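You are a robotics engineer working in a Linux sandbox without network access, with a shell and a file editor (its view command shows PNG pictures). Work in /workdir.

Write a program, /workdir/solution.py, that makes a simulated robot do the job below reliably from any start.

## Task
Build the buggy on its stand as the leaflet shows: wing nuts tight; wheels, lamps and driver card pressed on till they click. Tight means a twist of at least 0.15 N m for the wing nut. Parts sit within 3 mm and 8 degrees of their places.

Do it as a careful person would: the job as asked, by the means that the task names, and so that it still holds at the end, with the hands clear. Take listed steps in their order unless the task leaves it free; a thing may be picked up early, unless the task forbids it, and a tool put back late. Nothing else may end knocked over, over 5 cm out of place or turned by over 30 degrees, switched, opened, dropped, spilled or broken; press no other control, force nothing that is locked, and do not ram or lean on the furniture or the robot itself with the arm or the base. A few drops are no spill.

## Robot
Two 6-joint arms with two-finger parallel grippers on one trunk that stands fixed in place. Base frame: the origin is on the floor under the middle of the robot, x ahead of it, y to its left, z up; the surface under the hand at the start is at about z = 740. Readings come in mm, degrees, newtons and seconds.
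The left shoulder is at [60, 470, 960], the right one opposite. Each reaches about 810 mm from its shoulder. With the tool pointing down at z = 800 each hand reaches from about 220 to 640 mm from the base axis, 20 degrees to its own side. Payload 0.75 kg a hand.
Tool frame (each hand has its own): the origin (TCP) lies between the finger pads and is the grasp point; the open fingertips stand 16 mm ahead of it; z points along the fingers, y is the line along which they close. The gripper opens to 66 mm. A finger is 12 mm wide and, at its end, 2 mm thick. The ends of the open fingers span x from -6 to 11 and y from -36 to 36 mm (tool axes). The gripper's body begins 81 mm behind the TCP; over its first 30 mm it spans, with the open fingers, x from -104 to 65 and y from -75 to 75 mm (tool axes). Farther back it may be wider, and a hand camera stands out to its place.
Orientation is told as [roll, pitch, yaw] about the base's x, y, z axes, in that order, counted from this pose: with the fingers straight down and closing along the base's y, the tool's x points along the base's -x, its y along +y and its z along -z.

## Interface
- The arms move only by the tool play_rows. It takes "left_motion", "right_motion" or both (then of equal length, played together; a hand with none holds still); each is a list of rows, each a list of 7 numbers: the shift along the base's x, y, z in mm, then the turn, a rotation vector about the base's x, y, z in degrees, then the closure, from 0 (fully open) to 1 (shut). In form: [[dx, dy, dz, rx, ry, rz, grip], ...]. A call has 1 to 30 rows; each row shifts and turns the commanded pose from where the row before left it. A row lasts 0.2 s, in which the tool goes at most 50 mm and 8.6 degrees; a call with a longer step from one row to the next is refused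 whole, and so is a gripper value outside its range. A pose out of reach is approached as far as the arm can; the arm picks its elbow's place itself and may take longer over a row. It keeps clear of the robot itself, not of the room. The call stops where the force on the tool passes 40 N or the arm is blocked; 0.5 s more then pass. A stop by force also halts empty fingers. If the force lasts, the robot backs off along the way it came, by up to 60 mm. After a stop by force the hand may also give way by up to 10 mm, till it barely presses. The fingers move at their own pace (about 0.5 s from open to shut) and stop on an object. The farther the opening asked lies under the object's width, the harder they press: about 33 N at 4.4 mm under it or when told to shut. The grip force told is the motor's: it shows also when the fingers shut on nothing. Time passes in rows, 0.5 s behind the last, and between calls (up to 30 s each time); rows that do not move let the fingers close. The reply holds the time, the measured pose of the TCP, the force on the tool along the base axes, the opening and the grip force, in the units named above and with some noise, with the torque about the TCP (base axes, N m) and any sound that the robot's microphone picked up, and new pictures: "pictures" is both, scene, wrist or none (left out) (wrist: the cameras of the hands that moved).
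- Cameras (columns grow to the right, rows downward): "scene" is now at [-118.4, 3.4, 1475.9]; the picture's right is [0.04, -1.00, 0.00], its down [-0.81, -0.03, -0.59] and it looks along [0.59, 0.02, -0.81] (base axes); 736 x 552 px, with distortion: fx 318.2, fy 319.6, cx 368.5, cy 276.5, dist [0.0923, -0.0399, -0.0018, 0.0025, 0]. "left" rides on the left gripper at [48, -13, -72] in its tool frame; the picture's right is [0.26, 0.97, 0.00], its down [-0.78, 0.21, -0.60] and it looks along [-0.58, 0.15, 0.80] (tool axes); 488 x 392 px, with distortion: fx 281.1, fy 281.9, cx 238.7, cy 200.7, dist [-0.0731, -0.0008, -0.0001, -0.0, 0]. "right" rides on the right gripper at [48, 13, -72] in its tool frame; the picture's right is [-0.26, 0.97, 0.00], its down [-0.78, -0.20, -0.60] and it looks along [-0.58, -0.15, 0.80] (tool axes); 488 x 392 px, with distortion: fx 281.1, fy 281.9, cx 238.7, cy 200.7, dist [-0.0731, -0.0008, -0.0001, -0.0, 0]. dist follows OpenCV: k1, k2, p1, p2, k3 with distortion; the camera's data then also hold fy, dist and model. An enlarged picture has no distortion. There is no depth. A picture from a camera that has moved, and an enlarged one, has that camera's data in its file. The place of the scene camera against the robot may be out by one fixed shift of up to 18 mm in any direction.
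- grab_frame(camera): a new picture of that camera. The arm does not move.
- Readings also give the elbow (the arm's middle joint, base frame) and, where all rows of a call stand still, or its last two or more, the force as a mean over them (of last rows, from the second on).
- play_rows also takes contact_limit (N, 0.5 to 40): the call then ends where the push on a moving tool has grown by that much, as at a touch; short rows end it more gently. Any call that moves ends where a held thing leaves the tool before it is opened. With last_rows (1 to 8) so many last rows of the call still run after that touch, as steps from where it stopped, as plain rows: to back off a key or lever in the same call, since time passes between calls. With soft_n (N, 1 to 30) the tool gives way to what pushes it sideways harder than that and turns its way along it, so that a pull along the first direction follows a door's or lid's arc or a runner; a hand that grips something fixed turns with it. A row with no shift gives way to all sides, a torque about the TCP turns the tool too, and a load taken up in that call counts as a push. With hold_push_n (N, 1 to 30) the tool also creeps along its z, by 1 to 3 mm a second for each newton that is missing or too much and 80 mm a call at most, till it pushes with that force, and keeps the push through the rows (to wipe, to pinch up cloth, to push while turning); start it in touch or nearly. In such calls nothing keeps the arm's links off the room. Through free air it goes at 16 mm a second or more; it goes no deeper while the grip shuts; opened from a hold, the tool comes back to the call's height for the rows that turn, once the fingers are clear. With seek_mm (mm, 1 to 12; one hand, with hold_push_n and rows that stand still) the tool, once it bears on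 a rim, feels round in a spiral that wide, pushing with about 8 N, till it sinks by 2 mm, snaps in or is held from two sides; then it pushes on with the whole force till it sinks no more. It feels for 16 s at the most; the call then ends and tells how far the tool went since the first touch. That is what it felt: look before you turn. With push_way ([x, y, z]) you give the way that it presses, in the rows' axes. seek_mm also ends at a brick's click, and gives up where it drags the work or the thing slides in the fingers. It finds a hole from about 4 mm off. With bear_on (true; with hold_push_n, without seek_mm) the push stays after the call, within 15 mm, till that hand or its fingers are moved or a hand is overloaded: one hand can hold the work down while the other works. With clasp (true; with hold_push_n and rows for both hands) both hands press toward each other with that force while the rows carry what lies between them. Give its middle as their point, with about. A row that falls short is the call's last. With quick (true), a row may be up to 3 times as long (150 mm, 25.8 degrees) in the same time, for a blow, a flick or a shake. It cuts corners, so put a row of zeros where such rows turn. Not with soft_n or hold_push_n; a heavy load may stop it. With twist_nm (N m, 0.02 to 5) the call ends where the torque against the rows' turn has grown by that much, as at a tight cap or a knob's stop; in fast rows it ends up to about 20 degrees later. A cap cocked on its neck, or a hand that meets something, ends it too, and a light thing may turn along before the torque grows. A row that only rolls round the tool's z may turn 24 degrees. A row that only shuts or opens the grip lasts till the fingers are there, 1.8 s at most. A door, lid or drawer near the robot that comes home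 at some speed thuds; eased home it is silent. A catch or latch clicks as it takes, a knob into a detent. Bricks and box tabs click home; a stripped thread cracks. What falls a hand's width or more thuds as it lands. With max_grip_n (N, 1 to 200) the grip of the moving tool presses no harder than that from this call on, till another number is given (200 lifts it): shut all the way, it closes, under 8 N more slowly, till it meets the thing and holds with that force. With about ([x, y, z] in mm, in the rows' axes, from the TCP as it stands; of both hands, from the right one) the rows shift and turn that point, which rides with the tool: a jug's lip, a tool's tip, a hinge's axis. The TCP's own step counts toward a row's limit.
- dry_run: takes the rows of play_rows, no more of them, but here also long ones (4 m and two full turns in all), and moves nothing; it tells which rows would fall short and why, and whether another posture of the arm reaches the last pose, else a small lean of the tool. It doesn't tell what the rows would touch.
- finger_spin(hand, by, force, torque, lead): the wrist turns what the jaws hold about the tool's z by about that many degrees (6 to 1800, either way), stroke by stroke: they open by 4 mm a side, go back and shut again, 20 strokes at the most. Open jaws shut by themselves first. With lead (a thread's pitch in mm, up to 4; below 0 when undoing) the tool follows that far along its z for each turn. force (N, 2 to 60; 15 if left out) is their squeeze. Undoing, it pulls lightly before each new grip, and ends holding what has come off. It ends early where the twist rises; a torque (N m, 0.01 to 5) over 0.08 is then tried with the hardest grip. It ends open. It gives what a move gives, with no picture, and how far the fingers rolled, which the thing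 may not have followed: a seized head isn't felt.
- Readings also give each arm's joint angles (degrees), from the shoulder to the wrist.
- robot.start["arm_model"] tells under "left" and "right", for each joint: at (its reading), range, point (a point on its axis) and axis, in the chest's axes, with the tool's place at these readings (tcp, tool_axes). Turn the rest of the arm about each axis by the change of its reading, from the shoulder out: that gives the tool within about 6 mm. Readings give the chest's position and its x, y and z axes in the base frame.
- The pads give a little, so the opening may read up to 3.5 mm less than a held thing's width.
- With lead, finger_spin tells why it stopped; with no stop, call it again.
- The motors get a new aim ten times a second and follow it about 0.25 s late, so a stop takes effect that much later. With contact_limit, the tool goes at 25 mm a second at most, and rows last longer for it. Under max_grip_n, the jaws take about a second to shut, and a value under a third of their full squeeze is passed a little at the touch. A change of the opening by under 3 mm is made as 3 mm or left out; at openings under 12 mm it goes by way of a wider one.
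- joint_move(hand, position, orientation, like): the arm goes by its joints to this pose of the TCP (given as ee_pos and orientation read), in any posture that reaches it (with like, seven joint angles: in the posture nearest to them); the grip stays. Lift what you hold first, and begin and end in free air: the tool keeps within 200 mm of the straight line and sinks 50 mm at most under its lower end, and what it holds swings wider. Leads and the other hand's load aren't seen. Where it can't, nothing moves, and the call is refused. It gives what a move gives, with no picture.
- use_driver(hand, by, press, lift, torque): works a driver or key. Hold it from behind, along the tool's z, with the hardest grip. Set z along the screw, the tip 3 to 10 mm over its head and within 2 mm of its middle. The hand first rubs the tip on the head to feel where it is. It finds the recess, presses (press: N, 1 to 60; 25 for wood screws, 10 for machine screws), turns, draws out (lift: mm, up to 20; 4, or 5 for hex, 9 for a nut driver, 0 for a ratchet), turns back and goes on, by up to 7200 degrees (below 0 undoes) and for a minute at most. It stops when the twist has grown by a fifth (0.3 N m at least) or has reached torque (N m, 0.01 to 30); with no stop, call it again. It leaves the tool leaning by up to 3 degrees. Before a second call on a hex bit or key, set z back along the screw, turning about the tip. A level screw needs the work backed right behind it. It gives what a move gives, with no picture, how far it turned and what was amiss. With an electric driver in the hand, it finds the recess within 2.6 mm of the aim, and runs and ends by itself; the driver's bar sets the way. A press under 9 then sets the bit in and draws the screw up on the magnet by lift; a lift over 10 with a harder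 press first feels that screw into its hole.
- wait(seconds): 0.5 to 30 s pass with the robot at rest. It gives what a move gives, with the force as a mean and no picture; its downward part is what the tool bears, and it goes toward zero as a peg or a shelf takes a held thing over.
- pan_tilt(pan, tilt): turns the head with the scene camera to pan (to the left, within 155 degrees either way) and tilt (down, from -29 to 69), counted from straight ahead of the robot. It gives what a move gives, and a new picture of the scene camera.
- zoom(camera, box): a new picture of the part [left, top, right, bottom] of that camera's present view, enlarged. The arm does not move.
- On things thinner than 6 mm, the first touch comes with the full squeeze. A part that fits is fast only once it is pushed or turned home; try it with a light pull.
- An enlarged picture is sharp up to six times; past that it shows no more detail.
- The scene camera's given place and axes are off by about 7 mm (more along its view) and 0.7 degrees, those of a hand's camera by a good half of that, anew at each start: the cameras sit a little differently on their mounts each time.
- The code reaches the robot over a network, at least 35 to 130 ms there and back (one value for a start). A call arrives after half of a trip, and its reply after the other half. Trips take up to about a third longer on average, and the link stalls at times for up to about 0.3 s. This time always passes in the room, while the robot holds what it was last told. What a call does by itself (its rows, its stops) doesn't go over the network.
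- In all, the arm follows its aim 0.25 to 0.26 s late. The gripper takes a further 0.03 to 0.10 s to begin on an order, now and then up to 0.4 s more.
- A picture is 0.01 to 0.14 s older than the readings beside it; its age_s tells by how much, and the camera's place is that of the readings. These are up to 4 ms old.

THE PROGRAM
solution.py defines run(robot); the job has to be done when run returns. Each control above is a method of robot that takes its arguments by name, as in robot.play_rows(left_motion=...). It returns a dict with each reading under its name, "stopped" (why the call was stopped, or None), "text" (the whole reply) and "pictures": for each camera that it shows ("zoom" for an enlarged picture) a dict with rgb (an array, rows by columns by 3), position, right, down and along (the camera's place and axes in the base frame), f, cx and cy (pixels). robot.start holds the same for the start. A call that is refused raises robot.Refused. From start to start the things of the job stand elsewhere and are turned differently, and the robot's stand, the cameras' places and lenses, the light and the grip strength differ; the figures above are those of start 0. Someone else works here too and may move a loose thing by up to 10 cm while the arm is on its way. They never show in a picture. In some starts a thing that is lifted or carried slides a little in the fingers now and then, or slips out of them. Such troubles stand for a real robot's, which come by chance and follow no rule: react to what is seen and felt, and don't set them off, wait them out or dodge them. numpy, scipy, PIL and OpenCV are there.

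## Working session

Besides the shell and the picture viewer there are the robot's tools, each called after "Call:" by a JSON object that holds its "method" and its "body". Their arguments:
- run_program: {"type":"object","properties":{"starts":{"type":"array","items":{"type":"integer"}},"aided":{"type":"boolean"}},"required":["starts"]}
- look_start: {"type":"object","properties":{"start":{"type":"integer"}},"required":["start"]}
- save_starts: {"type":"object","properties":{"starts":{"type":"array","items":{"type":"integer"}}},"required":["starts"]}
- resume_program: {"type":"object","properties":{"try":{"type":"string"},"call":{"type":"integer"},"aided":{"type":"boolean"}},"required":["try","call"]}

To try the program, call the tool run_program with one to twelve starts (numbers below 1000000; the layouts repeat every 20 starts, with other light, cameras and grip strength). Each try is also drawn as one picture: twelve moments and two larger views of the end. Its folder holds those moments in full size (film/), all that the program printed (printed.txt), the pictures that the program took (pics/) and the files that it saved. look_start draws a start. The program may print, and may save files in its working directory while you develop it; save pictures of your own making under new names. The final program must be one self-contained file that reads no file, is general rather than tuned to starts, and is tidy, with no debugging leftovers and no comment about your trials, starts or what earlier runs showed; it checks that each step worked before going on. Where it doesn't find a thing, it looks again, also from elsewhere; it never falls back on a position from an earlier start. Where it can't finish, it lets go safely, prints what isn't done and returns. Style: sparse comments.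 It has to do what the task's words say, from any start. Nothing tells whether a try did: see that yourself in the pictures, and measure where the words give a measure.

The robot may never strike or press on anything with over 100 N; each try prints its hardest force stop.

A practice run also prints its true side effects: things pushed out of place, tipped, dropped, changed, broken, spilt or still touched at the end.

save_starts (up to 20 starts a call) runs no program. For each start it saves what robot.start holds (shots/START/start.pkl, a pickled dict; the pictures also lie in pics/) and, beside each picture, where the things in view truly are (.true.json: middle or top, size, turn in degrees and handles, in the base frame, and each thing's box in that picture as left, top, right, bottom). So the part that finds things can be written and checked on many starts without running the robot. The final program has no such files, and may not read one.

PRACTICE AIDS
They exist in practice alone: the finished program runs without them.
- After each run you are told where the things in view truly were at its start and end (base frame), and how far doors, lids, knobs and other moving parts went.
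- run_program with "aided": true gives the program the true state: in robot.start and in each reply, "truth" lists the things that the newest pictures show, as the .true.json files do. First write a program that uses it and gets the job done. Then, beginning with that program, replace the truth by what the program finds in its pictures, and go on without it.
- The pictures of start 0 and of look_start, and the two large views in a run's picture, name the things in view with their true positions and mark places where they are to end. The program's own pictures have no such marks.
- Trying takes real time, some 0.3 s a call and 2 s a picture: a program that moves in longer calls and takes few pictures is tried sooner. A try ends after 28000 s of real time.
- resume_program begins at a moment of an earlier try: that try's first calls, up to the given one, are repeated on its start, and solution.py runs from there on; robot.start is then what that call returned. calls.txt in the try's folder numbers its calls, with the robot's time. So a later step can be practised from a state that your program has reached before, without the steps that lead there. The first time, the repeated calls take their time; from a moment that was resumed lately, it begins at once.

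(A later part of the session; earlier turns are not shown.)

```bash
cd /workdir; cat src/40_models.py src/45_hand.py
```

```text
# ---------------------------------------------------------------- the kit
# Lengths are in mm. The world frame is the board's: origin on the middle of the mat, x away from the robot.

BLUE, TAN, DARK, TYRE, RED = (65, 100, 150), (190, 170, 120), (58, 58, 64), (48, 46, 46), (130, 36, 42)
YELLOW, STEEL, WHITE, TEAL = (218, 172, 38), (125, 128, 133), (210, 208, 202), (64, 136, 141)
GREEN, AMBER, GREY, HOLE = (55, 120, 75), (215, 118, 30), (92, 92, 98), (18, 20, 24)
GOLD, PINK, TABLE, GRIPPER = (225, 185, 70), (130, 100, 112), (122, 122, 124), (40, 40, 43)
MAT, TABLE_Z, MAT_HEIGHT = vec(170, 420), -9.0, 749.0
MAST_HOLDER = vec(116.2, -341, 0)
BOTH = (1, -1)


def walls(x, y, hx, hy, wx, wy, h, colour):
    return [box(x - hx, x + hx, y - hy, y - hy + wy, 0, h, colour), box(x - hx, x + hx, y + hy - wy, y + hy, 0, h, colour),
            box(x - hx, x - hx + wx, y - hy + wy, y + hy - wy, 0, h, colour),
            box(x + hx - wx, x + hx, y - hy + wy, y + hy - wy, 0, h, colour)]


def block(x, y, hx, hy, z0, z1, colour, **kw):
    return box(x - hx, x + hx, y - hy, y + hy, z0, z1, colour, **kw)


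def rounded(x0, x1, hy, z0, z1, c, colour):
    def ring(i, z):
        a, b, y, k = x0 + i, x1 - i, hy - i, c - 0.586 * i
        return [(a + k, -y, z), (b - k, -y, z), (b, k - y, z), (b, y - k, z), (b - k, y, z), (a + k, y, z), (a, y - k, z),
                (a, k - y, z)]
    solid = Solid([ring(c, z0), ring(0, z0 + c), ring(0, z1 - c), ring(c, z1)], colour)
    solid.smooth[:] = True
    return solid


def make_board():
    solids = [block(0, 0, *MAT, -0.3, 0, BLUE), block(0, 0, *MAT, TABLE_Z, -0.3, TAN, trust=0.1),
              rod(MAST_HOLDER, 10, 0, 15.7, TAN)]
    for s in BOTH:
        solids += [block(20.3 + s * 109.2, 0, 3.6, 20, 0, 20, TAN), block(20.3, s * 49.3, 20, 2.9, 0, 20, TAN),
                   block(35.6 + s * 3.5, -351.2, 2, 17, 0, 7.7, TAN), block(18.3, 341.3 + s * 25.1, 48.3, 3, 0, 8, TAN)]
        solids += [block(x + s * 16, y, 1.7, 11, 0, 5, TAN, trust=0.2) for x in (-102, -12) for y in (134.2, -134.2)]
    return Shape(solids, [[(x, -400, 0), (x, 400, 0)] for x in range(-160, 161, 20)] +
                 [[(-160, y, 0), (160, y, 0)] for y in range(-400, 401, 20)])


def make_chassis():
    solids = [block(0, 0, 105.2, 46, -4, 0, TAN), rod((91.9, 0), 8, 0, 15, DARK), rod((91.9, 0), 4.4, 15, 15.02, HOLE)]
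    solids += walls(-18.15, 0, 4.8, 18.8, 3.3, 2, 7.7, (250, 248, 240)) + walls(15.1, 0, 11.85, 16.3, 2.5, 2.5, 9.85, DARK)
    for a in BOTH:
        solids += [block(a * 55.5, 0, 5.8, 17.9, 0, 21.5, DARK), rod((a * 55.5, 0), 2.5, 21.5, 39, STEEL, sides=12, trust=0.5),
                   rod((-94.7, a * 30), 2.45, 0, 18.5, (110, 110, 110), sides=12, trust=0.5)]
        for b in BOTH:
            solids += walls(a * 41.85, b * 33.2, 34.95, 12.65, 2.6, 2.6, 5.6, DARK)
            solids.append(rod((a * 55.5, b * 13.55), 2, 21.5, 28, STEEL, sides=12, trust=0.2))
    return Shape(solids)


BOARD, CHASSIS = make_board(), make_chassis()
TABLE_TOP = Shape([box(-220, 500, -700, 680, -40, TABLE_Z, TABLE, trust=0)])
ON_STAND = pose((20.3, 0, 21))


def turns(axis, step, span=360):
    return [rot(axis * a) for a in np.arange(0, span, step)]


class Kind:
    """A type of part.

    rests: the ways it lies on a flat, of which the first `steady` are fit to set it down in.
    pinches: (point, closing axis, width, how far the fingertips pass the point).
    twins: turns that leave it the same.
    keys: the points that have to line up with its seat.
    """

    def __init__(self, name, solids, rests, steady, pinches, twins=(np.eye(3),), axis=None, keys=((0, 0, 0),), shiny=False):
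        self.name, self.steady, self.pinches, self.axis = name, steady, pinches, axis
        self.shape = Shape(solids, shiny=shiny)
        self.twins, self.keys = np.array([pose(R=R) for R in twins]), vec(*keys)
        self.outline = skin(box(*np.c_[self.shape.lo, self.shape.hi].ravel(), DARK), 6)
        self.rests = [pose(-(R @ solids[0].centre) * (1, 1, 0) - Z * (self.shape.points @ R[2]).min(), R) for R in rests]

    def turn(self, A, B):
        """The least angle between two poses of such a part."""
        trace = np.einsum('ij,nji->n', A[:3, :3].T @ B[:3, :3], self.twins[:, :3, :3]).max()
        return math.degrees(math.acos(np.clip((trace - 1) / 2, -1, 1)))


def make_motor():
    t = np.linspace(-1, 1, 5) * math.asin(0.77)
    can = [(10 * s * math.sin(a), 10 * s * math.cos(a)) for s in BOTH for a in t]
    solids = [rounded(-10.9, 26, 9.35, -11.2, 11.2, 1.2, YELLOW), box(42.7, 46.1, -8.3, 8.3, -10.2, 10.2, WHITE, trust=0.4),
              prism(can, 26, 45, (138, 152, 162), 'x', curved=True, trust=0.4),
              prism(can, 45, 50.2, (150, 154, 156), 'x', curved=True, trust=0.4),
              rod((0, 0), 4.5, 50.2, 52.4, (150, 154, 156), 'x', sides=12, trust=0.3),
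              rod((0, 0), 4.2, 9.35, 14.5, (180, 135, 20), 'y', sides=16),
              lathe((0, 0), [(2.7, 14.5), (2.7, 22), (2, 23.2)], (195, 190, 190), 'y', sides=12)]
    pinches = [((x, 0, z), Y, 18.7, 0) for x, h in ((13, 2), (20, 2), (21, 5.5), (-6, 6.5)) for z in (-h, h)]
    pinches += [((35.5, 0, 0), Y, 15.4, 1), ((18, 0, 0), Z, 22.4, 2)]
    return Kind('motor', solids, [np.eye(3), rot(X * 180), rot(X * 90), rot(Y * -90), rot(X * -55), rot(X * -125)], 3, pinches,
                keys=[(-10, 0, 0), (46, 0, 0)])


def make_plank(name, hx, hy, hz, holes, colour):
    solids = [block(0, 0, hx, hy, -hz, hz, colour)] + [rod((0, y), r, -hz - 0.02, hz + 0.02, HOLE, sides=16) for y, r in holes]
    pinches = [((0, y, 0), X, 2 * hx, 1.5) for y in (0, 8, -8, 20, -20, 32, -32)] + [((0, 0, 0), Z, 2 * hz, 1.5)]
    pinches += [((0, y, 0), unit(vec(hx, 0, z)), 2 * math.hypot(hx, hz), 2.5) for y in (0, hy - 7, 7 - hy) for z in (-hz, hz)]
    return Kind(name, solids, [np.eye(3), rot(Y * 90), rot(Y * 34)], 2, pinches,
                [np.eye(3), rot(X * 180), rot(Y * 180), rot(Z * 180)], keys=[(0, y, 0) for y, _ in holes[-2:]])


def make_nut():
    wing = [(5, 1.2), (7, 1.2), (14, 7.2), (14, 15), (10.2, 16), (4.2, 7.2)]
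    solids = [rod((0, 0), 5.8, 0, 7.2, STEEL, sides=16), rod((0, 0), 2.8, -0.02, 7.22, STEEL, sides=16)]
    solids += [prism([(s * x, z) for x, z in wing], -1.2, 1.2, STEEL, 'y') for s in BOTH]
    rests = [np.eye(3), rot(X * 90), rot(X * 113), rot(Y * 130.6)]
    pinches = [((0, 0, 10.5), X, 28, 0.7), ((0, 0, 4.5), Y, 11.2, 0.5)]
    return Kind('wing nut', solids, rests, 2, pinches, turns(Z, 180), shiny=True)


def make_wheel():
    solids = [rod((0, 0), 6.8, -8.9, 8.8, RED, 'y', sides=16), rod((0, 0), 22.4, 5.5, 8.9, RED, 'y', sides=32),
              rod((0, 0), 3.2, -8.92, -8.8, (60, 18, 20), 'y', sides=12, trust=0.5)]
    for k in range(12):
        t = (k + np.linspace(0, 1, 4)) * 30 * RAD
        arc = np.c_[np.cos(t), np.sin(t)]
        solids.append(prism(np.r_[arc * 26.05, arc[[3, 0]] * 22.3], -7.8, 7.8, TYRE, 'y', curved=True))
    return Kind('wheel', solids, [rot(X * -90), np.eye(3), rot(X * 87)], 1, [((0, 0, 0), X, 52, 4)], turns(Y, 15), axis=Y)


def make_lamp():
    solids = [rod((0, 0), 7, 0, 8.9, (198, 196, 192)),
              lathe((0, 0), [(6.9, 8.9), (6.8, 12), (5.3, 15), (3.1, 17), (1, 17.8)], AMBER, sides=16)]
    pinches = [((0, 0, 7.5), Y, 14, 1.5), ((0, 0, 8.9), Z, 17.8, 2.5)]
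    return Kind('lamp', solids, [np.eye(3), rot(Y * 90)], 2, pinches, turns(Z, 15), axis=Z)


def make_card():
    solids = [block(0, 0, 0.8, 15, 0, 42.2, GREEN), block(0, 0, 6, 10, 22, 39.9, (66, 66, 72))]
    solids += [block(0, k * 4.08, 0.83, 1.3, 0.9, 9.1, GOLD, trust=0.5) for k in range(-3, 4)]
    pinches = [((0, 0, 31), X, 12, 1.5)] + [((0, 0, z), Y, 30, past) for z in (31, 24) for past in (0.7, 2, 3.6)]
    return Kind('driver card', solids, [rot(Y * 90), rot(Y * 103), rot(X * 90)], 1, pinches, turns(Z, 180),
                keys=[(0, 15, 0), (0, -15, 0)], shiny=True)


def make_battery():
    solids = [rounded(-8.7, 8.7, 13.1, 0, 44.8, 0.6, (32, 40, 54)), block(0, 0, 8.73, 12.5, 30.4, 44, (40, 130, 85)),
              block(0, 0, 8.1, 13.13, 30.4, 44, (40, 130, 85), trust=0.3)]
    solids += [rod((0, s * 6.5), 3.4, 44.8, 48, (100, 100, 105), sides=12, trust=0.3) for s in BOTH]
    pinches = [((0, 0, z), axis, width, 1) for z in (24, 36) for axis, width in ((X, 17.4), (Y, 26.2))]
    return Kind('battery', solids, [np.eye(3), rot(Y * 90), rot(X * 90)], 3, pinches, turns(Z, 180),
                keys=[(0, 13, 0), (0, -13, 0)])


def make_mast():
    solids = [rod((0, 0), 4, 0, 104.5, (135, 122, 92), sides=16), rod((0, 0), 4.05, 82, 102, PINK, sides=16, trust=0.4),
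              box(4, 30, -0.5, 0.5, 82, 102, PINK)]
    pinches = [((0, 0, z), R @ X, 8, 3) for z in (36, 66) for R in turns(Z, 15, 180)]
    pinches += [((0, 0, z), X, 8, past) for z in (50, 66) for past in (1.5, 0.3, -1)]
    return Kind('flag mast', solids, [rot(X * 90), rot(X * -90), np.eye(3)], 2, pinches)


MOTOR, NUT, WHEEL, LAMP = make_motor(), make_nut(), make_wheel(), make_lamp()
CARD, BATTERY, MAST = make_card(), make_battery(), make_mast()
BAR = make_plank('clamp bar', 8, 42, 3, [(0, 3), (13.55, 2.65), (-13.55, 2.65)], TEAL)
BUMPER = make_plank('bumper', 9, 46, 6, [(30, 3.15), (-30, 3.15)], GREY)


class Seat:
    """Where a part belongs on the chassis: it enters along `way` and goes in by `travel`."""

    def __init__(self, name, kind, at, travel, R=None, way=-Z, click=False, drop=0.0, room=0.5):
        self.name, self.kind, self.T, self.travel, self.way, self.click = name, kind, pose(at, R), travel, way, click
        self.drop, self.room = drop, room
        self.part, self.fast = None, False


def make_seats():
    """The seats in the leaflet's order."""
    ends, sides = {1: 'rear', -1: 'front'}, {1: 'left', -1: 'right'}
    corners = [(a, b, f'{ends[a]} {sides[b]}') for a in BOTH for b in BOTH]
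    seats = [Seat(f'{name} motor', MOTOR, (a * 62.6, b * 33.2, 11.2), 5.6, np.diag([-a, b, -a * b]), room=1.2) for a, b, name in corners]
    seats += [Seat(f'{ends[a]} clamp bar', BAR, (a * 55.5, 0, 25.4), 16.6) for a in BOTH]
    seats += [Seat(f'{ends[a]} wing nut', NUT, (a * 55.5, 0, 28.4), 10.6, drop=6) for a in BOTH]
    seats += [Seat(f'{name} wheel', WHEEL, (a * 62.6, b * 56.8, 11.2), 8.5, np.diag([b, b, 1]), -b * Y, True)
              for a, b, name in corners]
    seats.append(Seat('bumper', BUMPER, (-94.7, 0, 6), 18.5, drop=8))
    seats += [Seat(f'{sides[b]} lamp', LAMP, (-94.7, b * 30, 12), 6.5, click=True) for b in BOTH]
    return seats + [Seat('driver card', CARD, (-18.15, 0, 0), 7.7, click=True), Seat('battery', BATTERY, (15.1, 0, 0), 9.85),
                    Seat('flag mast', MAST, (91.9, 0, 0), 15)]
# ---------------------------------------------------------------- gripper and arm geometry

TIP = vec(4.2, 0, 16)
WIDE = 66.0
LENS = vec(48, 0, -72)
UPPER, FORE, HAND, CROOK = math.hypot(59.55, 300), 300.0, 199.75, math.degrees(math.atan2(59.55, 300))
STIFFNESS = vec(1.38, 4.6, 4.0, 1.36, 0.645, 0.55)  # N m for a degree
LIMITS = np.array([[-175, 175], [-104, 70], [2, 178], [-175, 175], [10, 126], [-175, 175]], float)


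def make_finger(s):
    blade = Solid([[(-0.9, 0, 16), (9.2, 0, 16), (9.2, s * 1.5, 16), (-0.9, s * 1.5, 16)],
                   [(-19.6, s * 5.2, -33), (18.4, s * 5.2, -33), (18.4, s * 23.5, -33), (-19.6, s * 23.5, -33)]], GRIPPER)
    blade.smooth[:] = True
    bulge = [(-19.9, -33), (18.4, -33), (27, -40), (31, -48), (27, -57), (-24, -57), (-29, -48)]
    return Shape([blade, prism(bulge, s * 5, s * 29, GRIPPER, 'y', trust=0), box(-22, 21, s * 6, s * 28, -74, -57, GRIPPER, trust=0)])


FINGERS = {s: make_finger(s) for s in BOTH}
PALM = Shape([box(-22, 20, -75, 75, -102, -73, GRIPPER), box(-33, 20, -60, 60, -102, -90, GRIPPER),
              box(38, 68, -28, 28, -96, -66, GRIPPER), box(18, 60, -22, 22, -120, -90, GRIPPER),
              box(-38, 18, -20, 20, -134, -100, GRIPPER), box(-115, -38, -24, 24, -140, -93, GRIPPER),
              box(-28, 28, -36, 36, -230, -134, GRIPPER)])
FINGER_SKIN = np.concatenate([skin(s, gap) for s, gap in zip(FINGERS[1].solids, (3.5, 9, 12))])
PALM_SKIN = np.concatenate([skin(s, 14) for s in PALM.solids])


def hand_points(opening):
    one = FINGER_SKIN + Y * opening / 2
    return np.r_[one, one * (1, -1, 1), PALM_SKIN]


# The farther from the fingertips, the less well a point's place is known.
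HAND_SLACK = np.clip((10 - hand_points(0)[:, 2]) * 0.055, 0, 7)


def finger_things(T, opening):
    return [(FINGERS[s], T @ pose(s * Y * opening / 2)) for s in BOTH]


def clearance(points, things, slack=0.0, enough=8.0):
    """The least distance from the points, less their slack, to the things; no more than `enough`."""
    least, reach = enough, enough + np.max(slack)
    slack = np.broadcast_to(slack, len(points))
    lo, hi = points.min(0) - reach, points.max(0) + reach
    for shape, T in things:
        c = apply(T, shape.centre)
        if norm(c - np.clip(c, lo, hi)) > shape.radius:
            continue
        P = (points - T[:3, 3]) @ T[:3, :3]
        near = ((P > shape.lo - reach) & (P < shape.hi + reach)).all(1)
        if not near.any():
            continue
        P, give = P[near], slack[near]
        for j in np.nonzero(((shape.los < P.max(0) + reach) & (shape.his > P.min(0) - reach)).all(1))[0]:
            s = shape.solids[j]
            least = min(least, ((P @ s.n.T - s.d).max(1) - give).min())
    return float(least)


def about_z(a):
    c, s = math.cos(a * RAD), math.sin(a * RAD)
    return np.array([[c, -s, 0], [s, c, 0], [0, 0, 1]])


def about_y(a):
    c, s = math.cos(a * RAD), math.sin(a * RAD)
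    return np.array([[c, 0, s], [0, 1, 0], [-s, 0, c]])


def forward(side, q):
    """The tool's pose in the base frame, and its Jacobian about the TCP for degrees."""
    shoulder = vec(60, 470 * side, 960)
    A = about_z(-side * q[0])
    B = A @ about_y(q[1])
    C = B @ about_y(q[2])
    D = C @ about_z(-side * q[3])
    R = D @ about_y(q[4]) @ about_z(-side * q[5])
    elbow = shoulder + B @ vec(59.55, 0, 300)
    wrist = elbow + C[:, 2] * FORE
    tcp = wrist + R[:, 2] * HAND
    axes = np.array([-side * Z, A[:, 1], A[:, 1], -side * C[:, 2], D[:, 1], -side * R[:, 2]])
    levers = tcp - np.array([shoulder, shoulder, elbow, wrist, wrist, wrist])
    return pose(tcp, R), np.c_[np.cross(axes, levers) * RAD, axes].T


def inverse(side, T):
    """Joint angles for one or many tool poses in the base frame, and the wrist's distance from the shoulder."""
    R = T[..., :3, :3]
    W = T[..., :3, 3] - R[..., 2] * HAND - vec(60, 470 * side, 960)
    d = np.linalg.norm(W, axis=-1)
    az, dip = np.arctan2(W[..., 1], W[..., 0]), np.arccos(W[..., 2] / d)
    a = np.arccos(np.clip((UPPER ** 2 + d ** 2 - FORE ** 2) / (2 * UPPER * d), -1, 1))
    b = np.arccos(np.clip((FORE ** 2 + d ** 2 - UPPER ** 2) / (2 * FORE * d), -1, 1))
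    ca, sa, cb, sb = [v[..., None] for v in (np.cos(az), np.sin(az), np.cos(dip + b), np.sin(dip + b))]
    u, v, w = ca * R[..., 0, :] + sa * R[..., 1, :], ca * R[..., 1, :] - sa * R[..., 0, :], R[..., 2, :]
    u, w = cb * u - sb * w, sb * u + cb * w
    q = [-side * az, dip - a - CROOK * RAD, a + b + CROOK * RAD, -side * np.arctan2(v[..., 2], u[..., 2]),
         np.arccos(np.clip(w[..., 2], -1, 1)), -side * np.arctan2(w[..., 1], -w[..., 0])]
    return np.stack(q, -1) / RAD, d


def within(q, d, margin=0.0, reach=603.0):
    return ((q >= LIMITS[:, 0] + margin) & (q <= LIMITS[:, 1] - margin)).all(-1) & (d < reach)
```

```bash
cd /workdir; cat src/50_find.py src/60_plan.py
```

```text
# ---------------------------------------------------------------- finding things

def tones(rgb):
    return np.log(np.asarray(rgb, np.float32) + np.float32(BLACK)) @ TONE.T.astype(np.float32)


def mosaic(pics):
    """One view from enlarged pictures that the same camera took without moving."""
    f = max(p['f'] for p in pics)
    spans = [(f / p['f'], vec(p['cx'], p['cy']), vec(*p['rgb'].shape[1::-1])) for p in pics]
    centre = np.max([c * k for k, c, _ in spans], 0)
    size = tuple(int(n) for n in centre + np.max([(wh - c) * k for k, c, wh in spans], 0))
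    rgb, valid = np.zeros(size[::-1] + (3,), np.uint8), np.zeros(size[::-1], np.uint8)
    for p, (k, c, _) in zip(pics, spans):
        A = np.c_[np.eye(2) * k, centre - c * k]
        here = cv2.warpAffine(np.ones(p['rgb'].shape[:2], np.uint8), A, size, flags=cv2.INTER_NEAREST) > 0
        rgb[here] = cv2.warpAffine(np.ascontiguousarray(p['rgb']), A, size, borderMode=cv2.BORDER_REPLICATE)[here]
        valid[here] = 1
    view = View(dict(pics[0], rgb=rgb, f=f, cx=centre[0], cy=centre[1]))
    view.valid = valid
    return view


def mat_pose(view):
    """The board's pose in the frame of the view, from the largest blue patch; None if there is no such patch."""
    tone = tones(view.smooth)
    blue = (tone[..., 1] < -0.2) & (np.abs(tone[..., 2]) < 0.25 * -tone[..., 1])
    blue = cv2.morphologyEx(blue.astype(np.uint8), cv2.MORPH_OPEN, np.ones((3, 3), np.uint8))
    outlines = cv2.findContours(blue, cv2.RETR_EXTERNAL, cv2.CHAIN_APPROX_SIMPLE)[0]
    if not outlines:
        return None
    P = view.on_level(max(outlines, key=cv2.contourArea)[:, 0].astype(float), MAT_HEIGHT)
    centre, size, yaw = cv2.minAreaRect(P[:, :2].astype(np.float32))
    if np.abs(np.sort(size) / (2 * MAT) - 1).max() > 0.15:
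        return None
    return pose((*centre, MAT_HEIGHT), rot(Z * ((yaw + (90 if size[0] > size[1] else 0) + 90) % 180 - 90)))


def heights(things, xy, sign=1):
    """The level of the things' top (or, with sign -1, underside) at these places."""
    eye = vec(*xy.mean(0), sign * 1e6)
    rays = np.c_[xy, np.zeros(len(xy))] - eye
    rays /= np.linalg.norm(rays, axis=1)[:, None]
    return eye[2] + rays[:, 2] * cast(things, eye, rays)[0]


def lying(kind, rest, at, yaw):
    return pose(at, about_z(yaw)) @ kind.rests[rest]


def settle(kind, T, things):
    """The pose in which a part let go near T comes to lie on the things, and whether it lies on one level."""
    centre = apply(T, kind.shape.solids[0].centre)
    rest = max(kind.rests, key=lambda R: R[2, :3] @ T[2, :3])
    up = T[:3, :3] @ rest[2, :3]
    T = motion(np.r_[0, 0, 0, unit(np.cross(up, Z)) * angle(up, Z)], centre) @ T
    T = shifted(T, -Z * apply(T, kind.shape.points)[:, 2].min())
    if kind is MAST and T[2, 2] > 0.9:
        return T, True
    t = np.arange(-kind.shape.radius, kind.shape.radius, 1.5)
    xy = np.stack(np.meshgrid(t, t), -1).reshape(-1, 2) + apply(T, kind.shape.centre)[:2]
    under = heights([(kind.shape, T)], xy, -1)
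    xy, under = xy[under < 1e3], under[under < 1e3]
    floor = np.maximum(heights(things, xy), TABLE_Z)
    rise, arms = floor - under, xy - centre[:2]
    low = floor[under < 1.5]
    if np.ptp(low) < 0.5 and rise.max() < low.max() + 0.1:
        return shifted(T, Z * low.max()), True
    best = linprog([1, 0, 0], -np.c_[np.ones(len(xy)), arms], -rise, bounds=[(None, None), (-0.3, 0.3), (-0.3, 0.3)]).x
    return motion(np.r_[0, 0, best[0], best[2] / RAD, -best[1] / RAD, 0], centre * (1, 1, 0)) @ T, False


def leeway(kind, level, shift, turn):
    """How a part at rest may differ from its pose."""
    tip = 2.0 if kind in (NUT, CARD, MAST) else 0.15
    return spread((shift, shift, 0.1), (tip, tip, turn)) if level else spread((shift, shift, 1.0), (2.5, 2.5, turn))


class Finder:
    """Tells parts in a view by their colours, against the things that are already known."""

    def __init__(self, view, known, near, radius):
        self.view, self.known, self.maps = view, list(known), {}
        scale = view.f / norm(view.T[:3, 3] - near)
        self.step = step = max(1, int(scale / 0.62))
        self.scale = scale / step
        self.tone = tones(view.smooth[::step, ::step])
        self.uv = np.stack(np.meshgrid(np.arange(0, view.w, step), np.arange(0, view.h, step)), -1).astype(float)
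        size = self.tone.shape[:2]
        self.rays = view.rays(self.uv.reshape(-1, 2))
        self.depth, colour, who = cast(self.known, view.T[:3, 3], self.rays)
        colour[who < 0] = TABLE
        expect = tones(colour).reshape(*size, 3)
        seen = (view.valid[::step, ::step] > 0) & (who >= 0).reshape(size)
        self.floor = view.on_level(self.uv.reshape(-1, 2), 0).reshape(*size, 3)
        self.field = (self.rays[:, 2] < -0.2).reshape(size) & (np.linalg.norm(self.floor[..., :2] - near[:2], axis=-1) < radius)
        flats = [seen & (np.abs(colour - c).sum(1) < 1).reshape(size) for c in (BLUE, TABLE)]
        off, rim = self.tone - expect, (np.abs(self.floor[..., :2]) < MAT + 45).all(-1)
        casts = [np.median(off[m & rim], 0) for m in flats if (m & rim).sum() > 200] or [np.zeros(3)]
        self.tone -= casts[-1]
        expect[flats[0]] += casts[0] - casts[-1]
        off = self.tone - expect
        plain = ((flats[0] | flats[1]) & (np.abs(off) < (0.4, 0.1, 0.07)).all(-1)).astype(np.float32)
        self.tone[..., 0] -= cv2.blur(off[..., 0] * plain, (61, 61)) / (cv2.blur(plain, (61, 61)) + 0.02)
        self.usual = np.zeros(size, np.float32)
        for shift in ((0, 0), (1, 0), (-1, 0), (0, 1), (0, -1)):
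            off = self.tone - np.roll(expect, shift, (0, 1))
            shade = np.clip(-off[..., 0], 0, None)
            width = np.where(flats[0] | flats[1], 1.0, 2.0)
            misfit = (off[..., 1] ** 2 / (0.07 + 0.1 * shade) ** 2 + off[..., 2] ** 2 / 0.05 ** 2) / width ** 2
            light = 12 / width ** 2 * np.exp(-0.5 * (off[..., 0] / 0.07 / width) ** 2) + 0.4 * np.exp(-(shade / 0.8) ** 2) * (shade > 0)
            self.usual = np.maximum(self.usual, light * np.exp(-0.5 * misfit))
        self.usual[~seen] = 1.0

    def likeness(self, colour):
        """For each pixel, the chance that it shows this colour and not what is known to be there."""
        key = tuple(colour)
        if key not in self.maps:
            want = tones(colour * 0.85)
            width = vec(0.38, 0.1, 0.06) + vec(0, 0.2, 0.14) * norm(want[1:])
            self.maps[key] = np.exp((self.tone - want) ** 2 @ (-0.5 / width ** 2).astype(np.float32))
        return self.maps[key] / (self.maps[key] + self.usual + 0.04)

    def stencil(self, kind, T):
        """Points on the seen side of a part, with their colours, and points just outside its outline."""
        eye, centre, r = self.view.T[:3, 3], apply(T, kind.shape.centre), kind.shape.radius + 5
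        ahead = unit(centre - eye)
        u = unit(np.cross(ahead, self.view.T[:3, 0]))
        gap = max(1.2, r / 22)
        t = np.arange(-r, r, gap)
        plane = (centre + t[:, None, None] * u + t[:, None] * np.cross(ahead, u)).reshape(-1, 3)
        rays = (plane - eye) / np.linalg.norm(plane - eye, axis=1)[:, None]
        dist, colour, who = cast([(kind.shape, T)], eye, rays, shade=0)
        away = cv2.distanceTransform((who < 0).reshape(len(t), -1).astype(np.uint8), cv2.DIST_L2, 3).ravel() * gap
        inner, outer = np.nonzero((who == 0) & (colour.max(1) > 30))[0], np.nonzero((away > 2) & (away < 2.3 + 1.3 * gap))[0]
        inner, outer = [i[np.linspace(0, len(i) - 1, min(n, len(i))).astype(int)] for i, n in ((inner, 80), (outer, 50))]
        return eye + rays[inner] * dist[inner, None], colour[inner], plane[outer]

    def layers(self, kind):
        colours = np.unique([s.colour for s in kind.shape.solids if s.colour.max() > 30], axis=0)
        stack = np.array([self.likeness(c) for c in colours])
        blend = np.minimum(1, stack.sum(0))
        return colours, np.concatenate([0.88 * stack + 0.12 * blend, [1 - blend]])

    def match(self, layers, inner, colour, outer):
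        """How well stencils, given as points in the world, lie on the picture: 1 at best."""
        colours, stack = layers
        which = np.r_[np.abs(colour[:, None] - colours).sum(2).argmin(1), np.full(outer.shape[-2], len(colours))]
        uv = np.rint(self.view.project(np.concatenate([inner, outer], -2))[0] / self.step).astype(int)
        value = stack[which, np.clip(uv[..., 1], 0, stack.shape[1] - 1), np.clip(uv[..., 0], 0, stack.shape[2] - 1)]
        members = which[:, None] == np.arange(len(stack))
        counts = members.sum(0)
        means = value @ members / np.maximum(counts, 1)
        return np.exp(np.log(0.05 + means[..., :-1]) @ counts[:-1] / max(len(colour), 1)) * (0.25 + 0.75 * means[..., -1] ** 2)

    def spots(self, kind, layers, count):
        """Pixels where the body of such a part may be."""
        x, y = apply(inv(dict(self.known)[TABLE_TOP]), self.floor).transpose(2, 0, 1)[:2]
        reach = (x > -MAT[0] - 55) & (x < MAT[0] + np.where(abs(y) > 270, 130, 35)) & (abs(y) < MAT[1] + 200)
        reach = self.field & (reach | (np.abs(self.floor[..., :2]) < MAT + 20).all(-1))
        r = int(kind.shape.radius * self.scale)
        colours, stack = layers
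        share = (self.stencil(kind, kind.rests[-1])[1][:, None] == colours).all(2).mean(0)
        tint = np.exp(sum(w * np.log(cv2.blur(layer, (r | 1,) * 2) + 0.01) for w, layer in zip(share, stack)))
        tint = cv2.GaussianBlur((tint * cv2.blur(stack[-1], (4 * r | 1,) * 2) ** 3).astype(np.float32), (0, 0), r / 4) * reach
        size = np.sort(kind.shape.his[0] - kind.shape.los[0])[1] * self.scale
        body, found = cv2.blur(1 - stack[-1], (int(0.6 * size) | 1,) * 2), []
        body[(self.uv / self.step % max(1, round(size / 7))).any(-1)] = 0
        for _ in range(count + 7):
            away = np.linalg.norm(self.uv - self.uv.reshape(-1, 2)[tint.argmax()], axis=-1) / self.step
            here = (away < r + 2) & (body > 0.3) & reach
            found.append(self.uv[here][np.argsort(-body[here])[:150]])
            tint[away < r + 2] = 0
        return np.concatenate(found)

    def guesses(self, kind, layers, uv):
        """The likeliest poses for a part of this kind, best first."""
        found, eye = [], self.view.T[:3, 3]
        for rest, R in enumerate(kind.rests):
            height = apply(R, kind.shape.solids[0].centre)[2]
            floor = np.maximum(heights(self.known[:1], self.view.on_level(uv, height)[:, :2]), TABLE_Z).clip(max=0)
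            at = self.view.on_level(uv, height + floor) - Z * height
            if kind is MAST and R[2, 2] > 0.9:
                at = MAST_HOLDER[None]
            bearing = np.arctan2(at[:, 1] - eye[1], at[:, 0] - eye[0])
            middle = np.argsort(bearing)[len(at) // 2]
            spins = Rotation.from_rotvec(np.outer(bearing[middle] - bearing, Z)).as_matrix()
            upright = [S for S in kind.twins if R[2, :3] @ S[:3, :3] @ R[2, :3] > 0.99]
            for yaw in np.arange(0, 360 / len(upright), 15 if kind.shape.radius < 40 else 7.5):
                inner, colour, outer = self.stencil(kind, lying(kind, rest, at[middle], yaw))
                value = self.match(layers, (inner - at[middle]) @ spins + at[:, None], colour,
                                   (outer - at[middle]) @ spins + at[:, None])
                if kind in (BAR, BUMPER) and rest == 2:
                    # Only the board's edge can prop a plank up.
                    value *= abs((np.abs(at[:, :2]) - MAT).max(1) - 6) < 8
                for _ in range(5):
                    i = value.argmax()
                    found.append((value[i], rest, at[i], yaw + (bearing[i] - bearing[middle]) / RAD))
                    value[np.linalg.norm(at - at[i], axis=1) < 14] = 0
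        found.sort(key=lambda g: -g[0])
        return [(v, lying(kind, rest, at, yaw)) for v, rest, at, yaw in found if v > max(0.15, 0.4 * found[0][0])]

    def judge(self, kind, layers, T):
        """How sure it is that a part lies near T, and the pose that fits best."""
        eye = self.view.T[:3, 3]
        steps = np.linspace(-1, 1, 17)
        for size in (0.3, 0.3, 0.12):
            S, level = settle(kind, T, self.known)
            old, new = apply(T, kind.shape.centre), apply(S, kind.shape.centre)
            centre = old + (old - eye) * (new[2] - old[2]) / (old[2] - eye[2])
            T = shifted(S, centre - new)
            inner, colour, outer = self.stencil(kind, T)
            best, reach = np.zeros(3), size * (kind.shape.radius + 5)
            for way in [vec(*a[:2] * reach, 0) for a in T[:3, :3].T if abs(a[2]) < 0.8] + [Z * 10]:
                moves = best + np.outer(steps, way)
                spins = Rotation.from_rotvec(np.outer(-moves[:, 2] * RAD, Z)).as_matrix()
                at = centre + moves[:, None] * (1, 1, 0)
                value = self.match(layers, (inner - centre) @ spins + at, colour, (outer - centre) @ spins + at)
                best = moves[(value - 0.01 * steps ** 2).argmax()]
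            T = motion(vec(*best[:2], 0, 0, 0, best[2]), centre) @ T
        T, level = settle(kind, T, self.known)
        fit = track([self.view], [(kind.shape, T)], self.known, apply(T, kind.shape.centre), leeway(kind, level, 1.5, 5), 120)
        T = fit.M @ T
        return math.sqrt(self.match(layers, *self.stencil(kind, T)) * (0.2 + 0.8 * fit.quality)), T

    def take(self, kind, T):
        """Counts a found part among the known things."""
        self.known.append((kind.shape, T))
        covered = cast([(kind.shape, T)], self.view.T[:3, 3], self.rays)[2].reshape(self.usual.shape) == 0
        self.usual[cv2.dilate(covered.astype(np.uint8), np.ones((3, 3), np.uint8)) > 0] = 8

    def find(self, kind, count, but=(), least=0.45):
        """The poses of up to `count` parts of this kind, the surest first, but none at the points given."""
        layers = self.layers(kind)
        uv = self.spots(kind, layers, count + len(but))
        guesses = self.guesses(kind, layers, uv) if len(uv) else []
        judged, apart = [], max(14.0, 0.7 * kind.shape.radius)
        taken = list(but) + [apply(T, shape.centre) for shape, T in self.known if shape is kind.shape]
        while guesses and len(judged) < count + 3:
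            spot = apply(guesses[0][1], kind.shape.centre)
            here = [norm(apply(T, kind.shape.centre) - spot) < apart for _, T in guesses]
            rivals = []
            for (value, T), same in zip(guesses, here):
                if same and value > 0.65 * guesses[0][0] and len(rivals) < 6 and all(kind.turn(T, U) > 20 for U in rivals):
                    rivals.append(T)
            judged.append(max((self.judge(kind, layers, T) for T in rivals), key=lambda j: j[0]))
            guesses = [g for g, same in zip(guesses, here) if not same]
        found = []
        self.last = getattr(self, 'last', [])  #dev
        for sure, T in sorted(judged, key=lambda j: -j[0]):
            centre = apply(T, kind.shape.centre)
            if len(found) < count and sure > least and all(norm(centre - p) > 0.8 * apart for p in taken):
                self.take(kind, T)
                found.append(T)
                taken.append(centre)
                self.last.append((kind.name, sure))  #dev
            elif sure > 0.42: self.last.append(('_', sure))  #dev
        return found
# ---------------------------------------------------------------- planning

# What stands round the board: the leaflet, the cloth and the wall; and the robot's own trunk, in the base frame.
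ROOM = Shape([box(200, 400, -290, 290, TABLE_Z, 320, WHITE), box(130, 400, -650, -450, TABLE_Z, 50, TEAL),
              box(-400, 500, 670, 800, TABLE_Z, 800, WHITE)])
TRUNK = Shape([box(-300, 180, -650, 650, 700, 835, DARK)] + [rod((60, 470 * s), 85, 835, 1000, DARK) for s in BOTH])
REGRASP = 5.0
# The share of the usual margins that is still asked for once a part is in the hand.
HELD = 0.3


class Grasps:
    """All the ways to pinch a kind of part: tool poses in the part's frame, widths and costs."""
    made = {}

    def __init__(self, kind):
        poses, widths, costs = [], [], []
        for point, axis, width, past in kind.pinches:
            first = unit(np.cross(axis, X if abs(axis[2]) > 0.9 else Z))
            for y in (axis, -axis):
                for R in turns(axis, 7.5):
                    R = np.array([np.cross(y, R @ first), y, R @ first]).T
                    G = pose(point - R @ (TIP - Z * past), R)
                    if clearance(apply(G, hand_points(width + 1)), [(kind.shape, np.eye(4))], HAND_SLACK * 0.3) > 0:
                        aside = norm(point - kind.shape.solids[0].centre) / kind.shape.radius
                        poses.append(G)
                        widths.append(width)
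                        end_on = 0 if kind.axis is None else (R[:, 2] @ kind.axis) ** 2 + 4 * (axis @ kind.axis) ** 2
                        flimsy = 1.5 * (3 - past) if kind is MAST else 4.0 * (np.abs(axis).max() < 0.99)
                        if kind is CARD and axis is Y:
                            flimsy = 1.2 * max(0, 4.5 - past * abs(R[0, 2]) - 5 * abs(R[0, 0])) ** 2
                        costs.append(2 * aside ** 2 + end_on + flimsy)
        self.G, self.width, self.cost = np.array(poses), np.array(widths), np.array(costs)

    @classmethod
    def of(cls, kind):
        if kind not in cls.made:
            cls.made[kind] = cls(kind)
        return cls.made[kind]


def strain(arm, T, spare=1.0):
    """How awkward these tool poses are for an arm: infinite where it cannot take them with so much to spare."""
    q, d = inverse(arm.side, arm.board @ T)
    sight = -(T[..., 2, :3] @ unit(TIP - LENS))
    cost = (np.maximum(d - 545, 0) / 24) ** 2 + (np.maximum(0.8 - sight, 0) / 0.2) ** 2 + 1.5 * (1 + T[..., 2, 2])
    cost += (np.maximum(25 - q[..., 4], 0) / 8) ** 2 + (np.maximum(abs(q[..., 5]) - 110, 0) / 50) ** 2
    return np.where(within(q, d, np.multiply.outer(spare, vec(6, 2.5, 4, 20, 6, 17)), 603 - 6 * spare), cost, np.inf)


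def off_ground(T, floor):
    """Whether the fingertips and the palm's corners stay over a flat."""
    corners = np.r_[PALM.points, [(x, y, 16) for x in (-1, 9) for y in (-5, 5)]]
    return (T[..., 2, :3] @ corners.T + T[..., 2, 3:]).min(-1) > floor


class Stance:
    """A tool pose at a part, with the opening and the way by which the empty fingers come or go."""

    def __init__(self, T, opening, back, room):
        self.T, self.opening, self.back = T, opening, back
        self.cost = 0.35 * (4 - room) ** 1.5 + 2 * max(0, 1.6 - room)
        self.room = room  #dev


def stance(arm, T, width, own, things, way=None, travel=8.0, spare=1.0):
    """The roomiest stance at tool pose T, or None. The part, held, moves `travel` against `way` from there."""
    def room(U, opening, against):
        return clearance(apply(U, hand_points(opening)), against, HAND_SLACK * spare, 4)

    carried = shifted(T, -travel * (-Z if way is None else way))
    least = min(room(T, width + 5, things), 4 if way is None else room(carried, width + 1, things))
    if least < 0.7 * spare or not np.isfinite(strain(arm, carried, spare)):
        return None
    for opening in (min(width + 16, WIDE), min(width + 10, WIDE), width + 5):
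        if opening > width + 5 and room(T, opening, things) < least - 0.7:
            continue
        for back in (Z, unit(Z - T[:3, 2]), -T[:3, 2]):
            if all(room(shifted(T, back * d), opening, things * (d > 0) + own) > spare for d in (0, 7, 16, 30)):
                return Stance(T, opening, back, least)
    return None


class Leg:
    """One carry: the arm takes the part as at `take` and leaves it at the pose `to` as at `leave`."""

    def __init__(self, arm, width, take, leave, to, last, cost):
        self.arm, self.width, self.take, self.leave, self.to, self.last, self.cost = arm, width, take, leave, to, last, cost


def free_spots(kind, things):
    """Poses in which a part can be set down on the mat."""
    spots = [vec(x, y, 0) for x, ys in ((-133, (0, 60, 130, 210, 300)), (-60, (95, 180, 280, 370)), (20, (110, 190, 270)))
             for y in {s * y for y in ys for s in BOTH}]
    found = []
    for rest, R in enumerate(kind.rests[:kind.steady]):
        upright = [S for S in kind.twins if R[2, :3] @ S[:3, :3] @ R[2, :3] > 0.99]
        outline = apply(R, kind.outline)
        outline = outline[outline[:, 2] < outline[:, 2].min() + 12] * (1, 1, 0) + Z * 6
        for at in spots:
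            roomy = clearance((at + Z * 6)[None], things, 0, 99) > kind.shape.radius + 12
            for yaw in np.arange(0, 360 / len(upright), 15):
                P = apply(pose(at, about_z(yaw)), outline)
                if (np.abs(P[:, :2]) < MAT - 3).all() and (roomy or clearance(P, things) > 5.9):
                    found.append(lying(kind, rest, at, yaw))
    return np.array(found).reshape(-1, 4, 4)


class Planner:
    """Finds the easiest way to bring a part from `start` to one of the goals, by regrasps if need be.

    An entry is one grasp by one arm at one place. Node 0 is the start, node 1 the goals, the others are spots on the mat.
    With `held`, a grasp and its width, the part is in the first arm's hand.
    """
    SKEWS = [(0, 0)] + [(tilt, twist) for tilt in (0, 8, -8, 16, -16) for twist in (0, 12, -12, 24, -24) if tilt or twist]

    def __init__(self, kind, arms, things, held=None, shun=lambda arm, T, node: 0, spare=1.0):
        self.kind, self.arms, self.things, self.held, self.shun = kind, arms, things, held, shun
        table = Grasps.of(kind)
        self.G, self.width, self.extra, self.spare = table.G, table.width, table.cost, np.full(len(table.G), spare)
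        if held:
            self.G, self.width = np.r_[self.G, [held[0]]], np.r_[self.width, held[1]]
            self.extra, self.spare = np.r_[self.extra, 0], np.r_[self.spare, HELD]
        self.places, self.rows, self.seen = [], [], {}

    def grasps(self, k, skew):
        """A hand may come askew to a light part, which turns as the fingers shut."""
        tilt, twist = self.SKEWS[skew]
        G = self.G[k] @ motion(vec(0, 0, 0, tilt, 0, twist), TIP)
        G[..., :3, 3] -= G[..., :3, 2] * self.width[k][..., None] / 2 * abs(tilt) * RAD
        return G

    def add(self, poses, nodes, floor, skew=0):
        twins, count = self.kind.twins, len(self.G)
        poses, nodes = np.repeat(poses, len(twins), 0) @ np.tile(twins, (len(poses), 1, 1)), np.repeat(nodes, len(twins))
        levels, group = np.unique(poses[:, 2].round(3), axis=0, return_inverse=True)
        G, (tilt, twist) = self.grasps(np.arange(count), skew), self.SKEWS[skew]
        for j in range(len(levels)):
            i = np.nonzero(group.ravel() == j)[0]
            k = np.nonzero(off_ground(poses[i[0]] @ G, floor))[0]
            for a, arm in enumerate(self.arms):
                cost = strain(arm, poses[i, None] @ G[k], self.spare[k]) + self.extra[k] / 2
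                cost += (skew > 0) + (tilt / 8) ** 2 + 0.7 * (twist / 12) ** 2
                cost += np.select([nodes[i, None] > 1, nodes[i, None] > 0], [REGRASP / 2, 1.5 * (1 + G[k, :3, 2] @ poses[i[0], 2, :3])])
                ii, kk = np.nonzero(np.isfinite(cost) & ~(bool(self.held and a) & (k == count - 1)))
                self.rows.append(np.c_[len(self.places) + i[ii], nodes[i[ii]], a * count + k[kk], cost[ii, kk], ii * 0 + skew])
        self.places.extend(poses)

    def check(self, row):
        place, node, (a, k) = self.places[int(row[0])], int(row[1]), divmod(int(row[2]), len(self.G))
        T = place @ self.grasps(k, int(row[4]))
        key = (a, node, self.spare[k], *T[:3].round(1).ravel())
        if key not in self.seen:
            entry = self.entry if node == 1 else (None, 8)
            self.seen[key] = stance(self.arms[a], T, self.width[k], [(self.kind.shape, place)], self.things, *entry, self.spare[k])
        return self.seen[key]

    def solve(self, best):
        """The first leg of the best chain of entries, unless `best` is better. Stances are checked as they come up."""
        E = np.concatenate(self.rows)
        node, key, cost = E[:, 1].astype(int), E[:, 2].astype(int), E[:, 3].copy()
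        checked = (node == 0) & bool(self.held)
        for turn in range(400):
            path, total = cheapest(node, key, cost)
            todo = [i for i in path if not checked[i]]
            if not path or best and total >= best.cost:
                break
            if not todo:
                a, k = divmod(key[path[0]], len(self.G))
                leg = Leg(self.arms[a], self.width[k], None if self.held else self.check(E[path[0]]), self.check(E[path[1]]),
                          self.places[int(E[path[1], 0])], len(path) == 2, total)
                leg.skew = inv(self.G[k]) @ self.grasps(k, int(E[path[0], 4]))
                leg.info = [(self.arms[key[i] // len(self.G)].name[0], round(cost[i], 1), E[i]) for i in path], self.places, self.G  #dev
                return leg
            near = [0.02 * turn if node[i] < 2 else 1e-6 for i in todo]
            alike = [np.nonzero((node == node[i]) & ~checked & (abs(cost - cost[i]) < 1e-6 + d))[0] for i, d in zip(todo, near)]
            for i in np.unique(np.concatenate(alike)):
                s, checked[i] = self.check(E[i]), True
                cost[i] += np.inf if s is None else s.cost + self.shun(self.arms[key[i] // len(self.G)], s.T, node[i])
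        return best

    def plan(self, start, goals, way=-Z, travel=0.0):
        self.entry = way, travel + 3
        self.add(np.array(goals), np.ones(len(goals)), 0)
        if self.held:
            self.rows.append(np.array([[0, 0, len(self.G) - 1, 0, 0]]))
        else:
            self.add(start[None], np.zeros(1), TABLE_Z)
        best = self.solve(None)
        if best is None or best.cost > REGRASP + 3:
            spots = free_spots(self.kind, self.things)
            self.add(spots, np.arange(len(spots)) + 2, 1.0)
            best = self.solve(best)
        if not self.held and (best is None or best.take.cost + float(strain(best.arm, best.take.T)) > 5):
            for skew in range(1, len(self.SKEWS)):
                self.add(start[None], np.zeros(1), TABLE_Z, skew)
            best = self.solve(best)
        return best


def cheapest(node, key, cost):
    """The cheapest chain of entries from node 0 to node 1; entries with the same key are joined by a carry."""
    value = np.full(max(node.max(initial=0), 1) + 1, np.inf)
    value[1] = 0
    for _ in range(3 if len(value) > 2 else 1):
        onward = np.full(key.max(initial=0) + 1, np.inf)
        landing = np.where(node > 0, cost + value[node], np.inf)
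        np.minimum.at(onward, key, landing)
        leaving = cost + onward[key]
        value[:] = np.inf
        np.minimum.at(value, node, leaving)
        value[1] = 0
    path, at = [], 0
    while at != 1 and np.isfinite(value[0]) and len(path) < 6:
        i = np.where(node == at, leaving, np.inf).argmin()
        j = np.where(key == key[i], landing, np.inf).argmin()
        path, at = path + [i, j], node[j]
    return path, value[0]
```

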